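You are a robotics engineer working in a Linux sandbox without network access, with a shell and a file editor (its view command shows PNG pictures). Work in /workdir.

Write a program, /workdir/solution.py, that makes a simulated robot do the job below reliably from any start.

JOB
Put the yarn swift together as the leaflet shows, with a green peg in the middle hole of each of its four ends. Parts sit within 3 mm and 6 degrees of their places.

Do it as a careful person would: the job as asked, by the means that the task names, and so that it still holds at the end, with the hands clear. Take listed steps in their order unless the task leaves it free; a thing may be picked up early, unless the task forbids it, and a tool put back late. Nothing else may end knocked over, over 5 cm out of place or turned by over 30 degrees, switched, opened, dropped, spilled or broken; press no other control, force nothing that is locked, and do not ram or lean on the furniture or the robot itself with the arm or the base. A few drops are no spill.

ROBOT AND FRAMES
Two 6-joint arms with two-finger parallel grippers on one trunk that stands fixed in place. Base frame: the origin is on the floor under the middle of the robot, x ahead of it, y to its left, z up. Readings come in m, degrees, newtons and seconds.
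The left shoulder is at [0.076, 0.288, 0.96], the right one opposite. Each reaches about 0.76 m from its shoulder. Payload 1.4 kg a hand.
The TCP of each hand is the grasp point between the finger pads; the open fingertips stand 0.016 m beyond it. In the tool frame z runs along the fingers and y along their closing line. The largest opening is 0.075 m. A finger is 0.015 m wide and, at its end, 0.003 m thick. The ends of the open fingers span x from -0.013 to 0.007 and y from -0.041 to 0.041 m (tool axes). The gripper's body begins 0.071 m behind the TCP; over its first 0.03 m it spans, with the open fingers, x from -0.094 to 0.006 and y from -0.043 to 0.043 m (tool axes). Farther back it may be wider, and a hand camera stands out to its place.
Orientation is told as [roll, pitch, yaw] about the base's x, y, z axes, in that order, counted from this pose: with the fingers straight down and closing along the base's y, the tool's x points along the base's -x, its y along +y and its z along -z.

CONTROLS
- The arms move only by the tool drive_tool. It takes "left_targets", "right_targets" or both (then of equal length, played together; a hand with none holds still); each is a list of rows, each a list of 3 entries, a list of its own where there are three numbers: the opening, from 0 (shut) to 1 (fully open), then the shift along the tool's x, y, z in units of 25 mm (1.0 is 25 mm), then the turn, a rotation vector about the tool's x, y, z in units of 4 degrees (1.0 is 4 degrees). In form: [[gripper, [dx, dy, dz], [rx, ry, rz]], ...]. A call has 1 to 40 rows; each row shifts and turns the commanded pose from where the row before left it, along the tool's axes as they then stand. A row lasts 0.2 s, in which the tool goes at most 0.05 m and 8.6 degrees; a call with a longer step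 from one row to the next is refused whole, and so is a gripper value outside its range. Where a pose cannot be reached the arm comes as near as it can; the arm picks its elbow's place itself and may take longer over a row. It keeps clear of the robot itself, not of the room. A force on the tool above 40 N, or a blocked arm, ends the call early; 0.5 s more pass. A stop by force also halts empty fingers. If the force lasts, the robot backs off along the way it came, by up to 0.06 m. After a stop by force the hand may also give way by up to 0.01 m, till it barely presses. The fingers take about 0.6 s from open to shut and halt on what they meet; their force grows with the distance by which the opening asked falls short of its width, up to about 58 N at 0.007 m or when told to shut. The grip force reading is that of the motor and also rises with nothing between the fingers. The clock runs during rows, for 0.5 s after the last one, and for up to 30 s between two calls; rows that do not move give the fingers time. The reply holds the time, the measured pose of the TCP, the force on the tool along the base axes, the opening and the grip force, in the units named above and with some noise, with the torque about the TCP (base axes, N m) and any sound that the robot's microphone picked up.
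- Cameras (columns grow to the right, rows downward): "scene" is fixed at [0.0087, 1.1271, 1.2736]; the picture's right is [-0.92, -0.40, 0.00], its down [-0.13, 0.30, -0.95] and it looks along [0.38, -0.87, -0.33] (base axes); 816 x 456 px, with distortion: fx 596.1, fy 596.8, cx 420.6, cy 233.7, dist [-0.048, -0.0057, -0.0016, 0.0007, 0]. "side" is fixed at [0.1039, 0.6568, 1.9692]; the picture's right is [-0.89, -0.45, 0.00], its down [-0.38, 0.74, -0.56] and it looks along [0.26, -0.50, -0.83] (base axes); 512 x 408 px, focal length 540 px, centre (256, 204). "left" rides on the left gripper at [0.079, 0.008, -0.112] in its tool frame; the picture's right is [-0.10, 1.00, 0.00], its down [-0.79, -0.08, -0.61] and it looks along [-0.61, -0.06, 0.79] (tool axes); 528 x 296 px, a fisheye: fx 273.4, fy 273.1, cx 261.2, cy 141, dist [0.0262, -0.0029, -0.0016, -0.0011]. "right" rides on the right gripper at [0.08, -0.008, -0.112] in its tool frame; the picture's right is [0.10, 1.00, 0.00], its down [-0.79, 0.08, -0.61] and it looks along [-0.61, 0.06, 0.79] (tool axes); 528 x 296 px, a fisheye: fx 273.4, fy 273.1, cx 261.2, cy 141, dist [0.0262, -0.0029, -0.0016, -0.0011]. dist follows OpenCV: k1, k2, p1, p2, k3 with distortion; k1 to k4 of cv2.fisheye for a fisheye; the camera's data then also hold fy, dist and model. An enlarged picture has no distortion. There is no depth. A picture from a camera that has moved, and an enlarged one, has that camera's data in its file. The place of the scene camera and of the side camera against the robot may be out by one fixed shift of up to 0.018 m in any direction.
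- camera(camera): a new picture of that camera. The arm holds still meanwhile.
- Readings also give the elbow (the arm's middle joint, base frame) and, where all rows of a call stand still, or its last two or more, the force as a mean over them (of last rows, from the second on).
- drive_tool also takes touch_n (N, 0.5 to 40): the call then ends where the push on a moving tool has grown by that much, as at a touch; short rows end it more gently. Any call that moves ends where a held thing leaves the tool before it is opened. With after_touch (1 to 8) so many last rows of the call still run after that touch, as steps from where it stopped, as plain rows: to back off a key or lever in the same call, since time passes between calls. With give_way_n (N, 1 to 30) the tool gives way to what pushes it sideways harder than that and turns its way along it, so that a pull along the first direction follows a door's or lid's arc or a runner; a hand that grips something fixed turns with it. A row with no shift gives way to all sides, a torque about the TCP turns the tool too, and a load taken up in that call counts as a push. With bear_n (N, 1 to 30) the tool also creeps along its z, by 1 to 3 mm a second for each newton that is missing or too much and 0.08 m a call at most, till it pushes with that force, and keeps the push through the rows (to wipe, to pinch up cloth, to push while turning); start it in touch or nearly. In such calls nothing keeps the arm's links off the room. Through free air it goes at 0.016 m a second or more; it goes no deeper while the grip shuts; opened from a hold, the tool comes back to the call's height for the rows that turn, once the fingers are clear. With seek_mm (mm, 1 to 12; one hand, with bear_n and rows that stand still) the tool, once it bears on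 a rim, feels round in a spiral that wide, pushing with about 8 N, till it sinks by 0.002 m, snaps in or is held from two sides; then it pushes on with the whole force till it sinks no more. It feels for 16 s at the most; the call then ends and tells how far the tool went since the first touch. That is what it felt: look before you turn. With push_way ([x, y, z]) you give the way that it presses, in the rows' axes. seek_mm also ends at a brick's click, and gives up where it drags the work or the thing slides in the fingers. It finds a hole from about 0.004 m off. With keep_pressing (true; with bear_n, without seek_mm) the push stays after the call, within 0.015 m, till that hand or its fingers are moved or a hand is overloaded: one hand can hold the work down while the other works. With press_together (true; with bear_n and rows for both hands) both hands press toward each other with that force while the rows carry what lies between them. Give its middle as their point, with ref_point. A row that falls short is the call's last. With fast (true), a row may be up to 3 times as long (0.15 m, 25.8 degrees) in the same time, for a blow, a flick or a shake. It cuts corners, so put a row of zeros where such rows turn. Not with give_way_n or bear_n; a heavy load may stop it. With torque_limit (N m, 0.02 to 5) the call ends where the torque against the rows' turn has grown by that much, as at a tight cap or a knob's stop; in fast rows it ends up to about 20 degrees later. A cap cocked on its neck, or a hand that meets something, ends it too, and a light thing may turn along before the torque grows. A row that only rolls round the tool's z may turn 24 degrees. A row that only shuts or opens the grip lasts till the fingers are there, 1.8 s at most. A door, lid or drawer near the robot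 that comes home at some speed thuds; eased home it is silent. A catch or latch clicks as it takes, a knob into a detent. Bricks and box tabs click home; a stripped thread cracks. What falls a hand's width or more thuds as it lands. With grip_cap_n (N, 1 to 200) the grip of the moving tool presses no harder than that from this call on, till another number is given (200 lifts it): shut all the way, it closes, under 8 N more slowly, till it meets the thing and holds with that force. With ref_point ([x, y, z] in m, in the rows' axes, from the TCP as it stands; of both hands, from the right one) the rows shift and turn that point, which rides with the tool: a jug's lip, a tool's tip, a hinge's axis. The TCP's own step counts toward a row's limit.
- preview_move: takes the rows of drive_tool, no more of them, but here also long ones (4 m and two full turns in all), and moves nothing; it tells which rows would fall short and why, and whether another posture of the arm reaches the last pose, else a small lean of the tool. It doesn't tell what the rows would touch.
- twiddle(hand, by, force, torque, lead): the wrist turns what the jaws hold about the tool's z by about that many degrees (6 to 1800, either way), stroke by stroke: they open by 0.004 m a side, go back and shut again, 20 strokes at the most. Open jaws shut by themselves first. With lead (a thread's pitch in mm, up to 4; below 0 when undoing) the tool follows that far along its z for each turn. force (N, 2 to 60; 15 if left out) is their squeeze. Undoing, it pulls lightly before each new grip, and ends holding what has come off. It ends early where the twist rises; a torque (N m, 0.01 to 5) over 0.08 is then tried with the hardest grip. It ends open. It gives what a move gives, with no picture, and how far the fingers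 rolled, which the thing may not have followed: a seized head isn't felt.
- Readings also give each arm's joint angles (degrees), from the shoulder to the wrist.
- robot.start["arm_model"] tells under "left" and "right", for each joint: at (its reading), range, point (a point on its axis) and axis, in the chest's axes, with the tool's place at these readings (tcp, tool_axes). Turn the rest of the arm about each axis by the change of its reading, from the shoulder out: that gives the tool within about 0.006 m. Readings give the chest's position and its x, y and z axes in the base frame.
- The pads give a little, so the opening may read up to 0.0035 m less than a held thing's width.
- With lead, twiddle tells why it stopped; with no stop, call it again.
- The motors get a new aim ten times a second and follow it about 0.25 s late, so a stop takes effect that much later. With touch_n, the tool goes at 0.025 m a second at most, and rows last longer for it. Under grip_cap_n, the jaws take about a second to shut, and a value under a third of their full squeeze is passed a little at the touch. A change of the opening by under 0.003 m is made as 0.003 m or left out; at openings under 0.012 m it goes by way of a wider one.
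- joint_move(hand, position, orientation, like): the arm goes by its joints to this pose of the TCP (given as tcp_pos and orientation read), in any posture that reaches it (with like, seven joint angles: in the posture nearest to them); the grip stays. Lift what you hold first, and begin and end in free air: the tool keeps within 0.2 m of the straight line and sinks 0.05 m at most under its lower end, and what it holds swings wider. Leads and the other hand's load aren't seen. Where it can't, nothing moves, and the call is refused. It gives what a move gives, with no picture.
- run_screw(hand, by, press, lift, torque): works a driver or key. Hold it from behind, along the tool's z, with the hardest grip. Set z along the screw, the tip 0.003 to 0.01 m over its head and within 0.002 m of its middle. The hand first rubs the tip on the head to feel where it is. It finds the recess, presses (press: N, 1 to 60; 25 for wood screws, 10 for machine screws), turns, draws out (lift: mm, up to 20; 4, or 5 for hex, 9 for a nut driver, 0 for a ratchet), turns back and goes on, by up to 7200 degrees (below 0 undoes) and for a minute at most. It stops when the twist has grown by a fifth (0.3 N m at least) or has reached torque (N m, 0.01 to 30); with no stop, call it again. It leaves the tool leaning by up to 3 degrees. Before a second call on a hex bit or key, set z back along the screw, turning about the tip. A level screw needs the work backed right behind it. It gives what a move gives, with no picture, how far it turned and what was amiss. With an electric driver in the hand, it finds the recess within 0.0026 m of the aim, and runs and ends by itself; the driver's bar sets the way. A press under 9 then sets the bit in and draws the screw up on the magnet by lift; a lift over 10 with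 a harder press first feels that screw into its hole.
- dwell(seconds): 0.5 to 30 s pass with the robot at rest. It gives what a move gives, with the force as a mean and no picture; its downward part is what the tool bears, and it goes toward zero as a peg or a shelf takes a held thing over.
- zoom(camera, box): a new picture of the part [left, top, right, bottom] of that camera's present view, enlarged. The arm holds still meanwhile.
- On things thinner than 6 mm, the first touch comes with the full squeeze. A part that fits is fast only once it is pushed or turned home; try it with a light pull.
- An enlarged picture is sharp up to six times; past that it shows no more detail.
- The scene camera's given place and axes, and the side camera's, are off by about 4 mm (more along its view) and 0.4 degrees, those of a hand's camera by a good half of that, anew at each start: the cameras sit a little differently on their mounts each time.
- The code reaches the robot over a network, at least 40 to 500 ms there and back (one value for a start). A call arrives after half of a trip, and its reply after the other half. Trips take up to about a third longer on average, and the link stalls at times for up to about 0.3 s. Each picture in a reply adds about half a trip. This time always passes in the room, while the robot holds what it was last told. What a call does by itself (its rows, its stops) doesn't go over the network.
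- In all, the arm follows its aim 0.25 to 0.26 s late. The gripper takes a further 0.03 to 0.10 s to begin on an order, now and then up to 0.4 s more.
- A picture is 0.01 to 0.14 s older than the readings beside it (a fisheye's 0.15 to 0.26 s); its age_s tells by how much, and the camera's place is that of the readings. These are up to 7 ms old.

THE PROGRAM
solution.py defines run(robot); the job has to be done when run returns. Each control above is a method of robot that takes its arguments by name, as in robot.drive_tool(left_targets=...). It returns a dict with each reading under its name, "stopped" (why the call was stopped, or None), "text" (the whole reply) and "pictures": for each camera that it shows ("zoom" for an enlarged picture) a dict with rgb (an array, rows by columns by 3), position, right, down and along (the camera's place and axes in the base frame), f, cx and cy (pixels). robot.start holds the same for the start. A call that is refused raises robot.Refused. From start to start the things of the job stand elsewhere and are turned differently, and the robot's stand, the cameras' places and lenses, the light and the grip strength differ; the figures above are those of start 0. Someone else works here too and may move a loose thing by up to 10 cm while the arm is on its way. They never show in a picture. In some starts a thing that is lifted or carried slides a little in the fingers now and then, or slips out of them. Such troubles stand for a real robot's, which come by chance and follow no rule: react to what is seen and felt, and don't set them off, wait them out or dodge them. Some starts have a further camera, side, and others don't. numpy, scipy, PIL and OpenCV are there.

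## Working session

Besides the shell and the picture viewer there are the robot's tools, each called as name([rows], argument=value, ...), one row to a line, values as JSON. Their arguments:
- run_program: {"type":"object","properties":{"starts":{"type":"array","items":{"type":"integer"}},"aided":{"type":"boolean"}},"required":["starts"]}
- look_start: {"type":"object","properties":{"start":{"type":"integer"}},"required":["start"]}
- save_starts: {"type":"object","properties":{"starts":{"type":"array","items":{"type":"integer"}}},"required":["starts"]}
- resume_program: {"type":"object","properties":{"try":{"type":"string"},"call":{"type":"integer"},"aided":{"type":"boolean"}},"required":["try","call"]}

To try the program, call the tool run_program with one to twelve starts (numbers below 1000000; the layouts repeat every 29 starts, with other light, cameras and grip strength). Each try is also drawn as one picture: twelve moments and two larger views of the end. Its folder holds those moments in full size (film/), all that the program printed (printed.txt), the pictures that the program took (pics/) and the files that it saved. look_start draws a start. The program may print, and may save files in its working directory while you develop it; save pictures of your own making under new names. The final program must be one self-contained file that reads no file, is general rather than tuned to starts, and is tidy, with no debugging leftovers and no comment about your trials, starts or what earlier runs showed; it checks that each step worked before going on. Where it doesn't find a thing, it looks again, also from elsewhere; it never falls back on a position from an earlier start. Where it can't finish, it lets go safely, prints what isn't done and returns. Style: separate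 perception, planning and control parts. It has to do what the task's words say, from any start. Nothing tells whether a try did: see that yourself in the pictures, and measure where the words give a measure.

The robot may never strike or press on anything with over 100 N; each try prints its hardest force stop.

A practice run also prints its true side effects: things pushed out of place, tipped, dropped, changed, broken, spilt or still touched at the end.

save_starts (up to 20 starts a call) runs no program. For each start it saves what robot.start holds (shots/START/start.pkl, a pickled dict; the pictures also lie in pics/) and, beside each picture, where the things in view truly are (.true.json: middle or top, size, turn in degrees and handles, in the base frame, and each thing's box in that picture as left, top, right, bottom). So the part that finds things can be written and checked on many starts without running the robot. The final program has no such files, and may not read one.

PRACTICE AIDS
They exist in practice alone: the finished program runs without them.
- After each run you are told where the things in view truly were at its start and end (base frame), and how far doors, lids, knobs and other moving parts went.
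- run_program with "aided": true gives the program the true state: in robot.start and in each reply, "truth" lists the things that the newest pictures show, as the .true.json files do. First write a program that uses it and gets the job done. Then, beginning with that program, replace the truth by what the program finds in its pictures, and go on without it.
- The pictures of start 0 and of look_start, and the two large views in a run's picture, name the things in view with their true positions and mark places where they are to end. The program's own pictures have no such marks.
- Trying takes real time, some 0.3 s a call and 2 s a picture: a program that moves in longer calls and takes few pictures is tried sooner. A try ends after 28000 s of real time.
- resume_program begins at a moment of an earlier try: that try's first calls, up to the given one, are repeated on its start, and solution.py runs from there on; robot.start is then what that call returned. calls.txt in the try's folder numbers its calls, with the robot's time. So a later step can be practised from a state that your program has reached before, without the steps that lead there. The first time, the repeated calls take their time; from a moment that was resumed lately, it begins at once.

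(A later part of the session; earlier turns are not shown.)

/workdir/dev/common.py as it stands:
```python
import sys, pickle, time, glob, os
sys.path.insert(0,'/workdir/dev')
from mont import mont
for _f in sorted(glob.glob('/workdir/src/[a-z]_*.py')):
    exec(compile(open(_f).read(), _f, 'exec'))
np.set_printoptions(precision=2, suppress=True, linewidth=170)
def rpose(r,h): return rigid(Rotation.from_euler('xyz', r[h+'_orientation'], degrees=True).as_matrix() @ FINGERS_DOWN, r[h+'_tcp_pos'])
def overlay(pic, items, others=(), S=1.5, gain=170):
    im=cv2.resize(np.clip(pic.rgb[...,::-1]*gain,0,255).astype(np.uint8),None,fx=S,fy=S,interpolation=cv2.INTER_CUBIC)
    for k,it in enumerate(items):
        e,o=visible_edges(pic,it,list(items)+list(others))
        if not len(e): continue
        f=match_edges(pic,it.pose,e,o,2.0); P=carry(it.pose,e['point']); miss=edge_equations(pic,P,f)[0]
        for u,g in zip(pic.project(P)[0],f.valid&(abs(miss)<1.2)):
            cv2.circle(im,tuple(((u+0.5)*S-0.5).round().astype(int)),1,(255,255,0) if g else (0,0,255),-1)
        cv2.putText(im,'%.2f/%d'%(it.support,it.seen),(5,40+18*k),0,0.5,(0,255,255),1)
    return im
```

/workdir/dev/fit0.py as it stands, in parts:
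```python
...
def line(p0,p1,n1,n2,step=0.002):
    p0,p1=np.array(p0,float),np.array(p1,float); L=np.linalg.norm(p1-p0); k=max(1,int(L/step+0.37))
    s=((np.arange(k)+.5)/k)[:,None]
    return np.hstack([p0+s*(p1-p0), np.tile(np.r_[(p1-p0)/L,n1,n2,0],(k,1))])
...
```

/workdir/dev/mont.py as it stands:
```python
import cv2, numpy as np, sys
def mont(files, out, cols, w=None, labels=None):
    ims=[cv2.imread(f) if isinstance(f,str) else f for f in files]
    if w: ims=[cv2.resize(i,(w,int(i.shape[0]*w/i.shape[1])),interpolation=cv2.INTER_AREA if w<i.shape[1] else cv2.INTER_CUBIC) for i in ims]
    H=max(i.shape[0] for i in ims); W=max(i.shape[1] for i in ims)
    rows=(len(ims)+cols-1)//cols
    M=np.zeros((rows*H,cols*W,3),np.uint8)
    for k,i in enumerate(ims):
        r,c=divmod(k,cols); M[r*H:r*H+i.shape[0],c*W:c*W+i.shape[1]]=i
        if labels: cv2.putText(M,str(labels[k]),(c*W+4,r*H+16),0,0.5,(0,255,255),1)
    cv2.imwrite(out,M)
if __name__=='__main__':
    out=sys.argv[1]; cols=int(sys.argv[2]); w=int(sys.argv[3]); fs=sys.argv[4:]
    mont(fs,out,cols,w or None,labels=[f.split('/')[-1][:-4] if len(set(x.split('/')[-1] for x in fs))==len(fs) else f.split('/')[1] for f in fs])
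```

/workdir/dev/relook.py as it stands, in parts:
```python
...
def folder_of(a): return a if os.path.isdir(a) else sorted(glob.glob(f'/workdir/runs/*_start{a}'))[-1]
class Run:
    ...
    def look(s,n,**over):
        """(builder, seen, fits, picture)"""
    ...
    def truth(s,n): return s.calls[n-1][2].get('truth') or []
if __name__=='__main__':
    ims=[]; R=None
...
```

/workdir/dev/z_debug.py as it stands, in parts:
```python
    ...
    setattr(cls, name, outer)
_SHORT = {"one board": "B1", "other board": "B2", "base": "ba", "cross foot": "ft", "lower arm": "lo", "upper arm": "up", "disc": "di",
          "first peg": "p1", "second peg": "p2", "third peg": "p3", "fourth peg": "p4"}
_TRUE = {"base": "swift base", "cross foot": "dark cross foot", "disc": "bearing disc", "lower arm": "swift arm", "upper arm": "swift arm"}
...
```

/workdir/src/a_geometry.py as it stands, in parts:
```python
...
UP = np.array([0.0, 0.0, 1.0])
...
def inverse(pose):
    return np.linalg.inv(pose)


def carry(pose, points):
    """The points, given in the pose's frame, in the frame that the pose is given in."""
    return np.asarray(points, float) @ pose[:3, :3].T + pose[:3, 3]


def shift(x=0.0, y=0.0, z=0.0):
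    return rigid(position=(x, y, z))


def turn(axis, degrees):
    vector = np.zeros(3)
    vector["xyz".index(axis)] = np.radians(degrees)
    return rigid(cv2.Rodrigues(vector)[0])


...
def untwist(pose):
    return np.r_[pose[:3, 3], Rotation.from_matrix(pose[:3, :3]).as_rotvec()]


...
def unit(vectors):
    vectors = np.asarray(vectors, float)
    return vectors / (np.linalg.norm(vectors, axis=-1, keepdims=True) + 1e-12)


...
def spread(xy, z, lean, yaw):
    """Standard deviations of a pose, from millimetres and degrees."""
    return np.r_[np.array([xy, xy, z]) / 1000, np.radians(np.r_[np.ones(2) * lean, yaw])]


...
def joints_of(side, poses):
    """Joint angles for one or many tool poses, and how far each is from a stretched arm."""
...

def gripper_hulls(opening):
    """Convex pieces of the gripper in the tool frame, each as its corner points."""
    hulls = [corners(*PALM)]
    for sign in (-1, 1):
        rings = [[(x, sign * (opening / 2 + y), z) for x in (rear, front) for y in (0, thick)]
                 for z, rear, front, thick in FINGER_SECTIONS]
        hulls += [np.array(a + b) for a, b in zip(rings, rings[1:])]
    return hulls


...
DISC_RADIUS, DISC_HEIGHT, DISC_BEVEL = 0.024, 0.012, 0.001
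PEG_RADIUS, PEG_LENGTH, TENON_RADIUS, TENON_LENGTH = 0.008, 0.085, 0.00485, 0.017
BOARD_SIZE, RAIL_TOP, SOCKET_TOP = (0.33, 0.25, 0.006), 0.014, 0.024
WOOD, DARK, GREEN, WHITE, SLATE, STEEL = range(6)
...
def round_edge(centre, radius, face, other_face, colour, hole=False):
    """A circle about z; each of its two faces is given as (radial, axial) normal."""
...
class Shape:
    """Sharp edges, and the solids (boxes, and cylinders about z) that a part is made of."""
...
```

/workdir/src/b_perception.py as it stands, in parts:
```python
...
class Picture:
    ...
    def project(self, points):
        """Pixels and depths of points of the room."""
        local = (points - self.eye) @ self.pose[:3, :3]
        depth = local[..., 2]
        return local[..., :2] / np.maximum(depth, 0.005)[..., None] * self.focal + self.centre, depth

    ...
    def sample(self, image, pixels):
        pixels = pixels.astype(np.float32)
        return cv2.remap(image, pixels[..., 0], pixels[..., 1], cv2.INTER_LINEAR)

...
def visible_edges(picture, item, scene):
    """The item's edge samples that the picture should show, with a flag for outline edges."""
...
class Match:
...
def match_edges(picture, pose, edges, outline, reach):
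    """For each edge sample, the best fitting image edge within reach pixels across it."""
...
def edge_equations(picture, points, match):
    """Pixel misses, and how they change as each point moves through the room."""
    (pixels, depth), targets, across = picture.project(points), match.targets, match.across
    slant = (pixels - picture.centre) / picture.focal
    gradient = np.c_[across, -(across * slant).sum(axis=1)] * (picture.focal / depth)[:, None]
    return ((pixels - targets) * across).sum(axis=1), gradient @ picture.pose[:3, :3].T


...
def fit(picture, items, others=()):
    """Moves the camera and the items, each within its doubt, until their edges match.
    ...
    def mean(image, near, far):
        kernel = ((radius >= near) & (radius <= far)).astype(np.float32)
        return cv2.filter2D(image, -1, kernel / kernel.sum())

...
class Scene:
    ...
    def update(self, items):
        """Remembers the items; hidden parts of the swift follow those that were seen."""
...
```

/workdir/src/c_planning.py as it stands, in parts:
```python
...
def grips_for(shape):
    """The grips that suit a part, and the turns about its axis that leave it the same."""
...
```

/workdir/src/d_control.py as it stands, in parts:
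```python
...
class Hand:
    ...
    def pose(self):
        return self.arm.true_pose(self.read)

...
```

View /workdir/dev/m1.png

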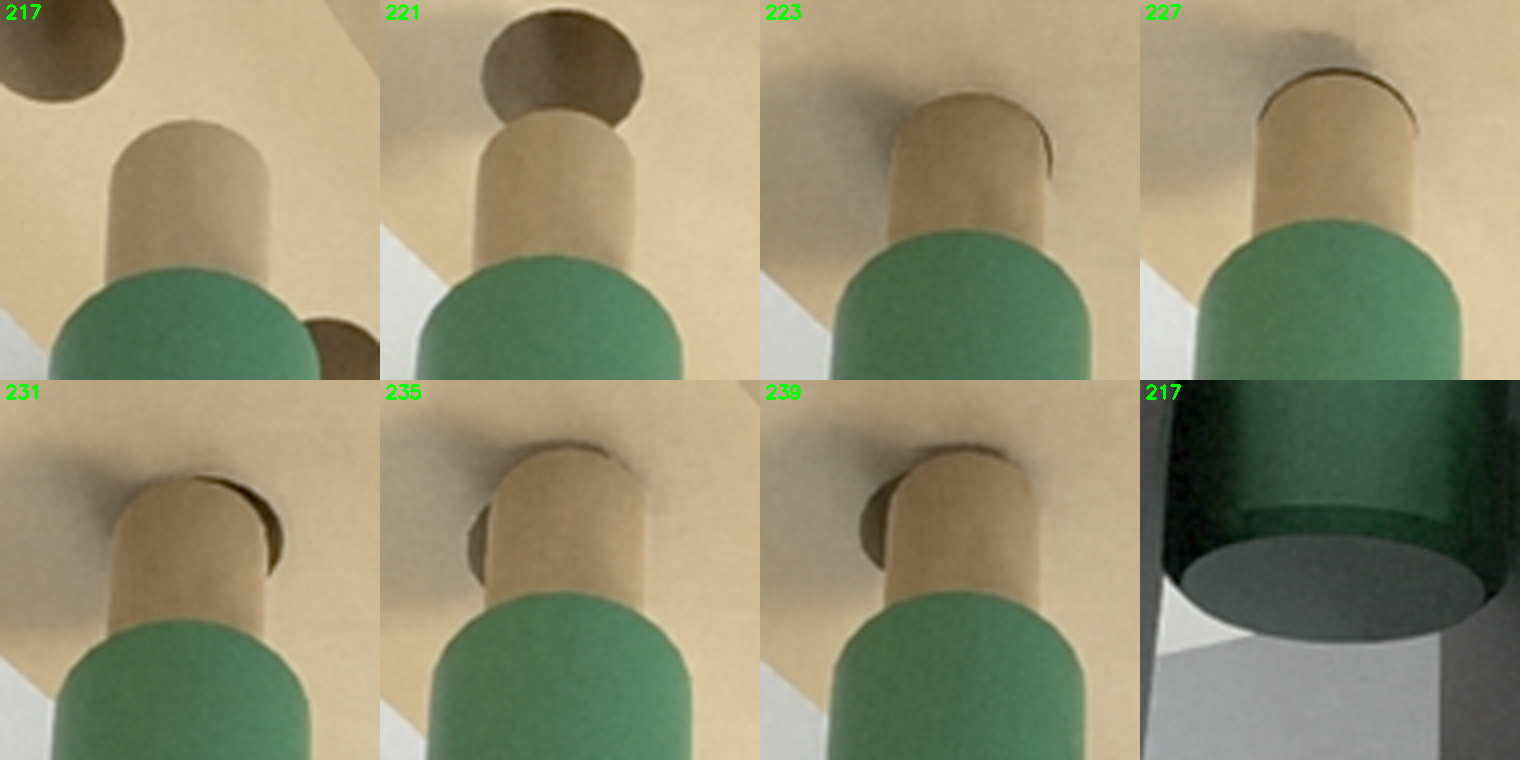

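```bash
cd /workdir/dev; cat > plot.py <<'EOF'
import numpy as np, cv2
def plot(panels,path='/workdir/dev/m1.png',W=1500,H=220):
    ims=[]
    for title,Y in panels:
        Y=np.asarray(Y,float).reshape(len(Y),-1); im=np.full((H,W,3),255,np.uint8); lo,hi=Y.min(),Y.max()
        y=lambda v:int(H-10-(v-lo)/(hi-lo+1e-9)*(H-20))
        if lo<0<hi: cv2.line(im,(0,y(0)),(W,y(0)),(180,180,180))
        for k in range(Y.shape[1]):
            P=np.array([(int(10+i*(W-20)/len(Y)),y(v)) for i,v in enumerate(Y[:,k])]); cv2.polylines(im,[P],False,[(0,0,220),(0,160,0),(220,0,0),(0,0,0)][k],1,cv2.LINE_AA)
        cv2.putText(im,'%s  [%.2f, %.2f]'%(title,lo,hi),(5,14),0,0.5,(0,0,0)); cv2.line(im,(0,H-1),(W,H-1),(0,0,0)); ims.append(im)
    cv2.imwrite(path,np.vstack(ims))
EOF
cat > play5.py <<'EOF'
from common import *
from plot import plot
L=pickle.load(open(sorted(glob.glob('/workdir/runs/*/log.pkl'))[-1],'rb'))
Rr=turn('z',-37.5)[:3,:3]
L=[s for s in L if s[0]!='bear']
lag=np.array([Rr.T@(s[1]-s[2])[:3,3]*1000 for s in L]); z=np.array([s[1][2,3] for s in L])
e=np.array([joints_of('left',s[1])[0]-joints_of('left',s[2])[0] for s in L])
plot([('z',z),('lag r t z',lag),('sh el pi',e[:,1:4]),('sum swing roll twist',np.c_[e[:,1:4].sum(1),e[:,[0,4,5]]])],H=190)
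EOF
python3 play5.py
```

```text
(no output)
```

View /workdir/dev/m1.png

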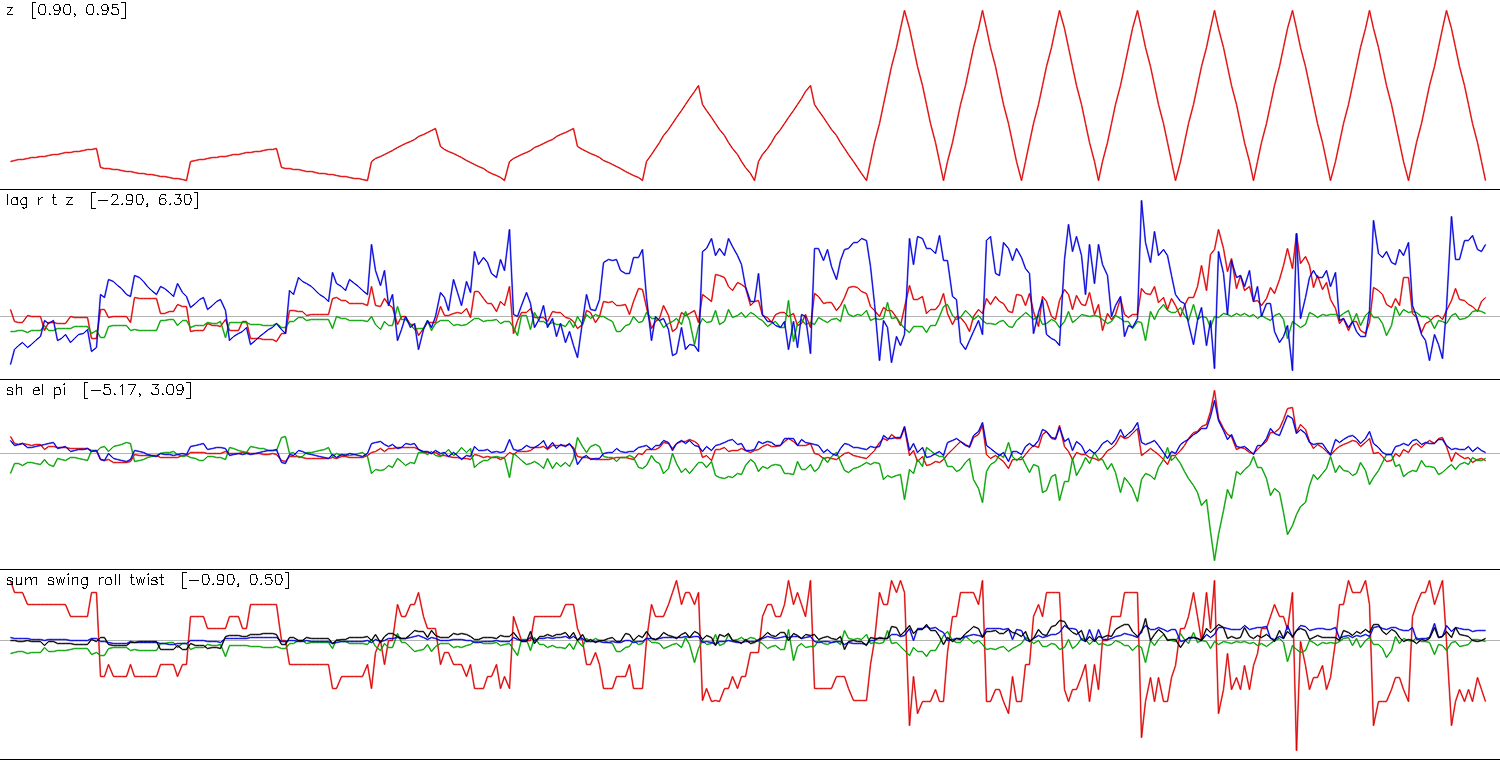

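```bash
cd /workdir/dev; python3 - <<'EOF'
from relook import *
R=Run(folder_of('0') if False else '/workdir/runs/018_start0')
for t in R.truth(206):
    if 'peg' in t['name']: print({k:v for k,v in t.items() if k!='box'})
EOF
cat > pg.py <<'EOF'
from relook import *
R=Run('/workdir/runs/018_start0')
G=fit.__globals__
hulls=G['gripper_hulls']
G['gripper_hulls']=lambda o:[h+(0,0.0027,0) for h in hulls(o)]
def mk(L,c,tr=0.00485,r=0.008):
    G.update(PEG_LENGTH=L,TENON_LENGTH=0.102-L,TENON_RADIUS=tr,PEG_RADIUS=r)
    b=0.001; T=0.102-L
    edges=[round_edge((0,0,L),r-b,(0,1),(1,1),GREEN),round_edge((0,0,L-b),r,(1,1),(1,0),GREEN),round_edge((0,0,0),r,(0,-1),(1,0),GREEN),
      round_edge((0,0,c-T),tr,(1,-1),(1,0),WOOD)]
    return Shape(GREEN,np.concatenate(edges),cylinders=[(r,0.0,L-b,GREEN),(tr,c-T,0.0,WOOD)])
def groups(pic,it,others):
    e,o=visible_edges(pic,it,[it]+others); m=match_edges(pic,it.pose,e,o,2.0); miss=edge_equations(pic,carry(it.pose,e['point']),m)[0]
    z=e['point'][:,2]; ax=abs(e['tangent'][:,2])>0.9; L=G['PEG_LENGTH']
    gs=dict(side_lo=ax&(z>0)&(z<0.03),side_hi=ax&(z>0.03),ten=ax&(z<0),tip=~ax&(z<0),sh=~ax&(z==0),far=~ax&(z>0.05)&o,near1=~ax&(z>L-1e-4)&~o,near2=~ax&(z>0.05)&(z<L-1e-4)&~o)
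    return ' '.join('%s %.2f(%d)'%(k,np.median(miss[g&m.valid]) if (g&m.valid).any() else 9,(g&m.valid).sum()) for k,g in gs.items())
if __name__=='__main__':
    data={}
    for n in (217,221,223,227,231,235):
        b,seen,fits,q=R.look(n); data[n]=(b,q)
    for L,c in ((0.085,0.0015),(0.085,0.002),(0.086,0.0015),(0.087,0.0015),(0.084,0.002)):
        S=mk(L,c); print('L',L,'c',c)
        for n,(b,q) in data.items():
            arm=b.scene.things['upper arm']; it=replace(b.scene.things['second peg'],shape=S,spread=spread(4,4,5,0.01))
            v,(p,a)=fit(q,[it,replace(arm,spread=spread(3,0.4,0.1,3))])
            seat=a.pose@shift(np.sign(carry(inverse(a.pose),p.place)[0])*0.105,0,0.009)
            tip=carry(inverse(seat)@p.pose,[(0,0,L-0.102)])[0]*1000
            h=untwist((inverse(v.tool)@p.pose)); rel=inverse(grips_for(S)[0][2].tool)
            print(n,'tip',tip,'pitch %.1f'%np.degrees(untwist(inverse(rel)@inverse(v.tool)@p.pose)[4]),groups(v,p,[a]))
EOF
python3 pg.py
```

```text
{'name': 'green yarn peg', 'centre': [0.411, -0.324, 0.798], 'size': [0.016, 0.016, 0.102], 'yaw': -84.0, 'tilt': 0, 'foot_top_z': [0.747, 0.849]}
{'name': 'green yarn peg', 'centre': [0.421, -0.423, 0.798], 'size': [0.016, 0.016, 0.102], 'yaw': -84.0, 'tilt': 0, 'foot_top_z': [0.747, 0.849]}
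{'name': 'green yarn peg', 'centre': [0.51, -0.313, 0.798], 'size': [0.016, 0.016, 0.102], 'yaw': -84.0, 'tilt': 0, 'foot_top_z': [0.747, 0.849]}
{'name': 'green yarn peg', 'centre': [0.521, -0.412, 0.798], 'size': [0.016, 0.016, 0.102], 'yaw': -84.0, 'tilt': 0, 'foot_top_z': [0.747, 0.849]}
{'name': 'swift peg board', 'centre': [0.516, -0.373, 0.752], 'size': [0.25, 0.33, 0.024], 'yaw': -84.0, 'tilt': 0, 'foot_top_z': [0.74, 0.764]}
L 0.085 c 0.0015
217 tip [-2.72 14.69 25.67] pitch 0.5 side_lo 0.05(60) side_hi -0.03(45) ten -0.40(18) tip -0.20(10) sh 0.12(15) far -1.96(3) near1 -0.16(5) near2 -0.10(5)
221 tip [ 0.09 -0.12  6.4 ] pitch 2.1 side_lo 0.11(60) side_hi -0.01(45) ten -0.47(18) tip 0.46(10) sh -0.10(15) far 0.40(1) near1 -0.45(6) near2 0.19(6)
223 tip [ 0.89 -1.02 -3.83] pitch 1.9 side_lo -0.20(60) side_hi 0.06(46) ten -0.35(14) tip 9.00(0) sh 0.03(15) far 0.71(2) near1 -0.37(6) near2 0.19(6)
227 tip [-1.68  1.46  1.03] pitch 2.1 side_lo -0.19(60) side_hi 0.09(45) ten -0.41(18) tip -0.97(10) sh 0.00(15) far -0.56(1) near1 -0.14(5) near2 0.22(5)
231 tip [ 4.7  -4.36 -5.14] pitch -3.7 side_lo -0.37(60) side_hi 0.10(55) ten -0.04(5) tip 9.00(0) sh -0.14(15) far 0.66(4) near1 0.07(1) near2 -0.65(2)
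235 tip [-1.06  2.73 -2.07] pitch 1.7 side_lo -0.28(60) side_hi 0.08(45) ten -0.35(16) tip 9.00(0) sh 0.04(15) far 9.00(0) near1 -0.21(5) near2 0.17(5)
L 0.085 c 0.002
217 tip [-2.08 14.27 23.95] pitch 2.4 side_lo 0.08(60) side_hi -0.01(45) ten -0.42(18) tip -0.15(10) sh 0.10(15) far -1.48(1) near1 -0.19(6) near2 0.53(6)
221 tip [ 0.07 -0.1   6.16] pitch 2.5 side_lo 0.07(60) side_hi -0.10(45) ten -0.50(18) tip -0.17(10) sh 0.10(15) far -0.15(2) near1 -0.21(6) near2 0.49(6)
223 tip [ 0.89 -1.02 -3.83] pitch 1.9 side_lo -0.21(60) side_hi 0.06(46) ten -0.36(14) tip 9.00(0) sh 0.03(15) far 0.73(2) near1 -0.35(6) near2 0.20(6)
227 tip [-1.67  1.46  0.96] pitch 2.2 side_lo -0.21(60) side_hi 0.07(45) ten -0.45(18) tip -0.08(10) sh 0.08(15) far -0.65(1) near1 -0.14(5) near2 0.27(5)
231 tip [ 4.69 -4.37 -5.15] pitch -3.7 side_lo -0.37(60) side_hi 0.13(55) ten -0.09(7) tip 9.00(0) sh -0.14(15) far 0.65(4) near1 0.05(1) near2 -0.70(2)
235 tip [-1.08  2.74 -2.03] pitch 1.7 side_lo -0.27(60) side_hi 0.09(45) ten -0.90(18) tip 9.00(0) sh 0.04(15) far 9.00(0) near1 -0.16(5) near2 0.17(5)
L 0.086 c 0.0015
217 tip [-2.1  14.27 26.46] pitch -0.8 side_lo 0.07(60) side_hi 0.05(47) ten -0.31(14) tip -1.11(3) sh -0.01(15) far -0.30(6) near1 0.02(5) near2 -0.16(5)
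221 tip [ 0.75 -0.67  6.76] pitch 1.2 side_lo 0.05(60) side_hi -0.02(47) ten -0.66(16) tip -1.45(5) sh 0.03(15) far 1.29(2) near1 -0.27(6) near2 0.09(6)
223 tip [ 1.52 -1.53 -3.23] pitch 0.8 side_lo -0.24(60) side_hi 0.10(47) ten -0.56(12) tip 9.00(0) sh 0.06(15) far 2.06(1) near1 -0.26(6) near2 0.01(6)
227 tip [-1.81  1.52  1.56] pitch 3.3 side_lo -0.29(60) side_hi -0.17(45) ten -0.30(16) tip -0.25(10) sh 0.23(15) far 0.28(6) near1 9.00(0) near2 -0.11(5)
231 tip [ 5.29 -4.9  -4.82] pitch -4.4 side_lo -0.53(60) side_hi 0.08(57) ten -0.22(4) tip 9.00(0) sh -0.09(15) far 1.07(4) near1 -0.37(1) near2 -0.17(2)
235 tip [-0.32  2.18 -1.7 ] pitch 0.8 side_lo -0.43(60) side_hi 0.07(47) ten -0.45(16) tip 9.00(0) sh -0.00(15) far 9.00(0) near1 -0.14(5) near2 0.08(6)
L 0.087 c 0.0015
217 tip [-1.27 13.73 26.49] pitch -1.3 side_lo -0.12(60) side_hi -0.05(49) ten -0.64(14) tip -0.95(3) sh 0.06(15) far 0.23(6) near1 -0.23(5) near2 0.04(5)
221 tip [ 1.38 -1.19  7.27] pitch 0.3 side_lo 0.06(60) side_hi 0.03(49) ten -0.73(14) tip -1.39(3) sh -0.06(15) far -2.05(5) near1 -0.14(6) near2 0.05(6)
223 tip [ 2.06 -1.9  -2.46] pitch -0.4 side_lo -0.20(60) side_hi 0.20(49) ten -0.61(12) tip 9.00(0) sh 0.05(15) far -1.10(6) near1 -0.19(6) near2 -0.18(6)
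227 tip [-2.02  1.69  1.74] pitch 3.1 side_lo -0.12(60) side_hi -0.05(47) ten -0.24(16) tip 0.07(10) sh 0.11(6) far 0.37(6) near1 9.00(0) near2 -0.42(5)
231 tip [ 4.44 -4.18 -3.21] pitch -3.5 side_lo -0.39(60) side_hi 0.10(55) ten -1.09(8) tip 9.00(0) sh -0.12(15) far 9.00(0) near1 0.09(4) near2 9.00(0)
235 tip [ 0.21  1.82 -0.9 ] pitch -0.4 side_lo -0.35(60) side_hi 0.18(49) ten -0.17(14) tip -0.01(3) sh 0.03(15) far -1.14(5) near1 0.04(6) near2 -0.04(6)
L 0.084 c 0.002
217 tip [-3.16 15.   25.67] pitch 0.7 side_lo 0.13(60) side_hi 0.01(44) ten -0.09(18) tip 0.09(10) sh -1.06(14) far 9.00(0) near1 -0.35(5) near2 -0.08(5)
221 tip [-0.7   0.56  5.97] pitch 3.2 side_lo 0.12(60) side_hi -0.03(43) ten -0.32(20) tip 1.48(3) sh 0.00(15) far 0.46(2) near1 -0.41(6) near2 0.33(6)
223 tip [ 0.09 -0.36 -4.1 ] pitch 2.7 side_lo -0.11(60) side_hi 0.09(45) ten -0.25(16) tip 9.00(0) sh 0.05(15) far -0.18(2) near1 -0.29(6) near2 0.25(6)
227 tip [-2.4   2.03  0.65] pitch 3.0 side_lo -0.01(60) side_hi 0.07(43) ten -0.25(20) tip 1.08(10) sh -0.03(15) far -1.69(1) near1 -0.38(5) near2 0.15(5)
231 tip [ 3.95 -3.8  -5.71] pitch -2.4 side_lo -0.35(60) side_hi 0.05(53) ten -1.03(10) tip 9.00(0) sh -0.05(15) far 0.89(4) near1 1.88(1) near2 9.00(0)
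235 tip [-1.79  3.29 -2.56] pitch 2.8 side_lo -0.19(60) side_hi 0.07(44) ten -0.54(18) tip 9.00(0) sh 0.05(15) far -1.51(1) near1 -0.34(5) near2 0.22(5)
```

```bash
cd /workdir/dev; cat > pg2.py <<'EOF'
from pg import *
from plot import plot
S=mk(0.085,0.002)
P=[]
for n in (217,221,227):
    b,seen,fits,q=R.look(n); it=b.scene.things['second peg']
    raw=cv2.imread(R.files[n])[...,::-1].astype(np.float32)
    eye=carry(inverse(it.pose),q.eye); tow=unit([eye[0],eye[1],0]); side=np.cross(UP,tow)
    print(n,'f',q.focal,'eye in peg frame: radial %.1f height %.1f'%(np.hypot(*eye[:2])*1000,eye[2]*1000))
    # widths
    for z in (-0.012,-0.008,0.004,0.012,0.02,0.03,0.04,0.048):
        r=0.00485 if z<0 else 0.008
        c=carry(it.pose,[z*UP])[0]; out=[]
        for s in (-1,1):
            d=np.hypot(*eye[:2]); sh=r/d; o=sh*tow+s*np.sqrt(1-sh*sh)*side
            ts=np.arange(-1.0,1.001,0.02)/1000
            prof=np.mean([q.sample(raw,q.project(carry(it.pose,(r+ts[:,None])*o+(z+dz)*UP))[0][None])[0] for dz in np.linspace(-0.002,0.002,9)],axis=0)
            a,bb=prof[:12].mean(0),prof[-12:].mean(0); t=(prof-a)@(bb-a)/((bb-a)@(bb-a))
            out.append((r+ts[0]+(1-np.clip(t,-1,2)).mean()*(ts[-1]-ts[0]))*1000)
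        print('   z %.0f radius %.2f  (%.2f %.2f)'%(z*1000,np.mean(out),*out))
    a,c=q.project(carry(it.pose,[(0,0,-0.03),(0,0,0.1)]))[0]
    u=a+np.linspace(0,1,1500)[:,None]*(c-a); prof=np.mean([q.sample(raw,(u+(k,0))[None])[0] for k in range(-4,5)],axis=0)
    g=np.linalg.norm(np.gradient(cv2.GaussianBlur(prof,(1,0),sigmaX=1e-3,sigmaY=2),axis=0),axis=1)
    pk=[i for i in range(5,1495) if g[i]==g[max(0,i-8):i+9].max() and g[i]>0.35]
    def elev(px):
        ray=q.pose[:3,:3]@np.r_[(px-q.centre)/q.focal,1]; ray=it.pose[:3,:3].T@ray; return np.degrees(np.arctan2(-ray[2],np.hypot(*ray[:2])))
    print('   edges',[(round(elev(u[i]),3),round(float(g[i]),1)) for i in pk])
    d=np.hypot(*eye[:2]); m=lambda r,z:round(np.degrees(np.arctan2(eye[2]-z,d-r)),3)
    print('   model tip',m(0.00485,-0.015),'shoulder',m(0.008,0),'near2',m(0.008,0.084),'near1',m(0.007,0.085),'far',m(-0.007,0.085),m(-0.008,0.084))
EOF
python3 pg2.py
```

```text
217 f 700.9 eye in peg frame: radial 124.4 height 129.9
   z -12 radius 4.78  (4.69 4.87)
   z -8 radius 4.89  (4.84 4.94)
   z 4 radius 7.84  (7.83 7.85)
   z 12 radius 7.82  (7.92 7.72)
   z 20 radius 7.76  (7.72 7.80)
   z 30 radius 7.77  (7.71 7.82)
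   z 40 radius 7.80  (7.72 7.88)
   z 48 radius 7.68  (7.74 7.63)
   edges [(np.float64(51.143), 0.4), (np.float64(50.574), 14.6), (np.float64(49.039), 0.4), (np.float64(48.108), 9.0), (np.float64(41.394), 0.4), (np.float64(38.961), 0.4), (np.float64(37.697), 0.4), (np.float64(35.63), 0.4), (np.float64(33.345), 0.4), (np.float64(32.835), 0.4), (np.float64(31.164), 0.4), (np.float64(30.567), 0.5), (np.float64(29.915), 0.6), (np.float64(28.688), 0.4), (np.float64(28.059), 0.4), (np.float64(26.936), 0.4), (np.float64(23.142), 0.4), (np.float64(22.757), 0.4), (np.float64(21.52), 4.4), (np.float64(20.916), 3.1), (np.float64(20.12), 0.6), (np.float64(19.573), 0.5), (np.float64(19.108), 0.5), (np.float64(18.698), 16.9), (np.float64(17.908), 0.6), (np.float64(16.47), 0.4), (np.float64(15.579), 0.5), (np.float64(14.504), 31.0)]
   model tip 50.47 shoulder 48.132 near2 21.52 near1 20.929 far 18.865 19.12
221 f 690.2 eye in peg frame: radial 132.2 height 123.5
   z -12 radius 4.80  (4.76 4.84)
   z -8 radius 4.75  (4.68 4.82)
   z 4 radius 7.98  (8.02 7.94)
   z 12 radius 7.79  (8.03 7.56)
   z 20 radius 7.81  (7.88 7.74)
   z 30 radius 7.91  (7.99 7.83)
   z 40 radius 7.99  (7.97 8.01)
   z 48 radius 7.94  (7.98 7.91)
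   edges [(np.float64(48.965), 29.5), (np.float64(48.332), 0.7), (np.float64(48.135), 0.7), (np.float64(47.314), 12.2), (np.float64(45.545), 0.4), (np.float64(45.269), 0.4), (np.float64(44.851), 9.3), (np.float64(44.008), 0.4), (np.float64(43.106), 0.4), (np.float64(41.974), 0.5), (np.float64(41.169), 0.4), (np.float64(40.578), 0.4), (np.float64(38.424), 0.5), (np.float64(36.268), 0.4), (np.float64(35.93), 0.4), (np.float64(28.421), 0.6), (np.float64(28.064), 0.5), (np.float64(25.464), 0.4), (np.float64(25.075), 0.5), (np.float64(23.04), 0.4), (np.float64(22.425), 0.5), (np.float64(21.53), 0.5), (np.float64(21.138), 0.4), (np.float64(20.663), 0.4), (np.float64(18.286), 4.8), (np.float64(17.671), 3.4), (np.float64(15.472), 23.1), (np.float64(13.866), 0.5), (np.float64(13.288), 0.6), (np.float64(12.875), 0.5), (np.float64(12.463), 0.6), (np.float64(10.88), 40.1)]
   model tip 47.406 shoulder 44.843 near2 17.656 near1 17.106 far 15.473 15.747
227 f 686.4 eye in peg frame: radial 131.8 height 123.9
   z -12 radius 4.76  (4.74 4.78)
   z -8 radius 4.84  (4.78 4.90)
   z 4 radius 7.98  (8.03 7.94)
   z 12 radius 7.99  (8.05 7.93)
   z 20 radius 7.83  (7.89 7.76)
   z 30 radius 7.92  (7.97 7.87)
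   z 40 radius 7.76  (7.99 7.53)
   z 48 radius 7.96  (7.99 7.93)
   edges [(np.float64(49.127), 0.6), (np.float64(48.845), 0.9), (np.float64(48.561), 0.9), (np.float64(48.165), 4.3), (np.float64(47.477), 12.4), (np.float64(47.007), 0.4), (np.float64(46.555), 0.4), (np.float64(45.039), 8.6), (np.float64(44.197), 0.4), (np.float64(43.89), 0.4), (np.float64(42.214), 0.4), (np.float64(41.214), 0.5), (np.float64(40.77), 0.5), (np.float64(39.199), 0.4), (np.float64(37.085), 0.4), (np.float64(35.971), 0.5), (np.float64(32.856), 0.4), (np.float64(31.729), 0.4), (np.float64(30.076), 0.4), (np.float64(29.065), 0.4), (np.float64(27.912), 0.4), (np.float64(26.006), 0.5), (np.float64(25.201), 0.4), (np.float64(24.589), 0.4), (np.float64(23.753), 0.4), (np.float64(21.575), 0.4), (np.float64(20.261), 0.4), (np.float64(18.445), 5.3), (np.float64(17.859), 3.6), (np.float64(17.191), 0.4), (np.float64(16.3), 0.4), (np.float64(15.634), 23.6), (np.float64(14.472), 0.4), (np.float64(13.59), 0.7), (np.float64(12.848), 0.6), (np.float64(12.328), 0.5), (np.float64(11.591), 0.5), (np.float64(10.938), 40.3)]
   model tip 47.557 shoulder 45.006 near2 17.844 near1 17.293 far 15.639 15.912
```

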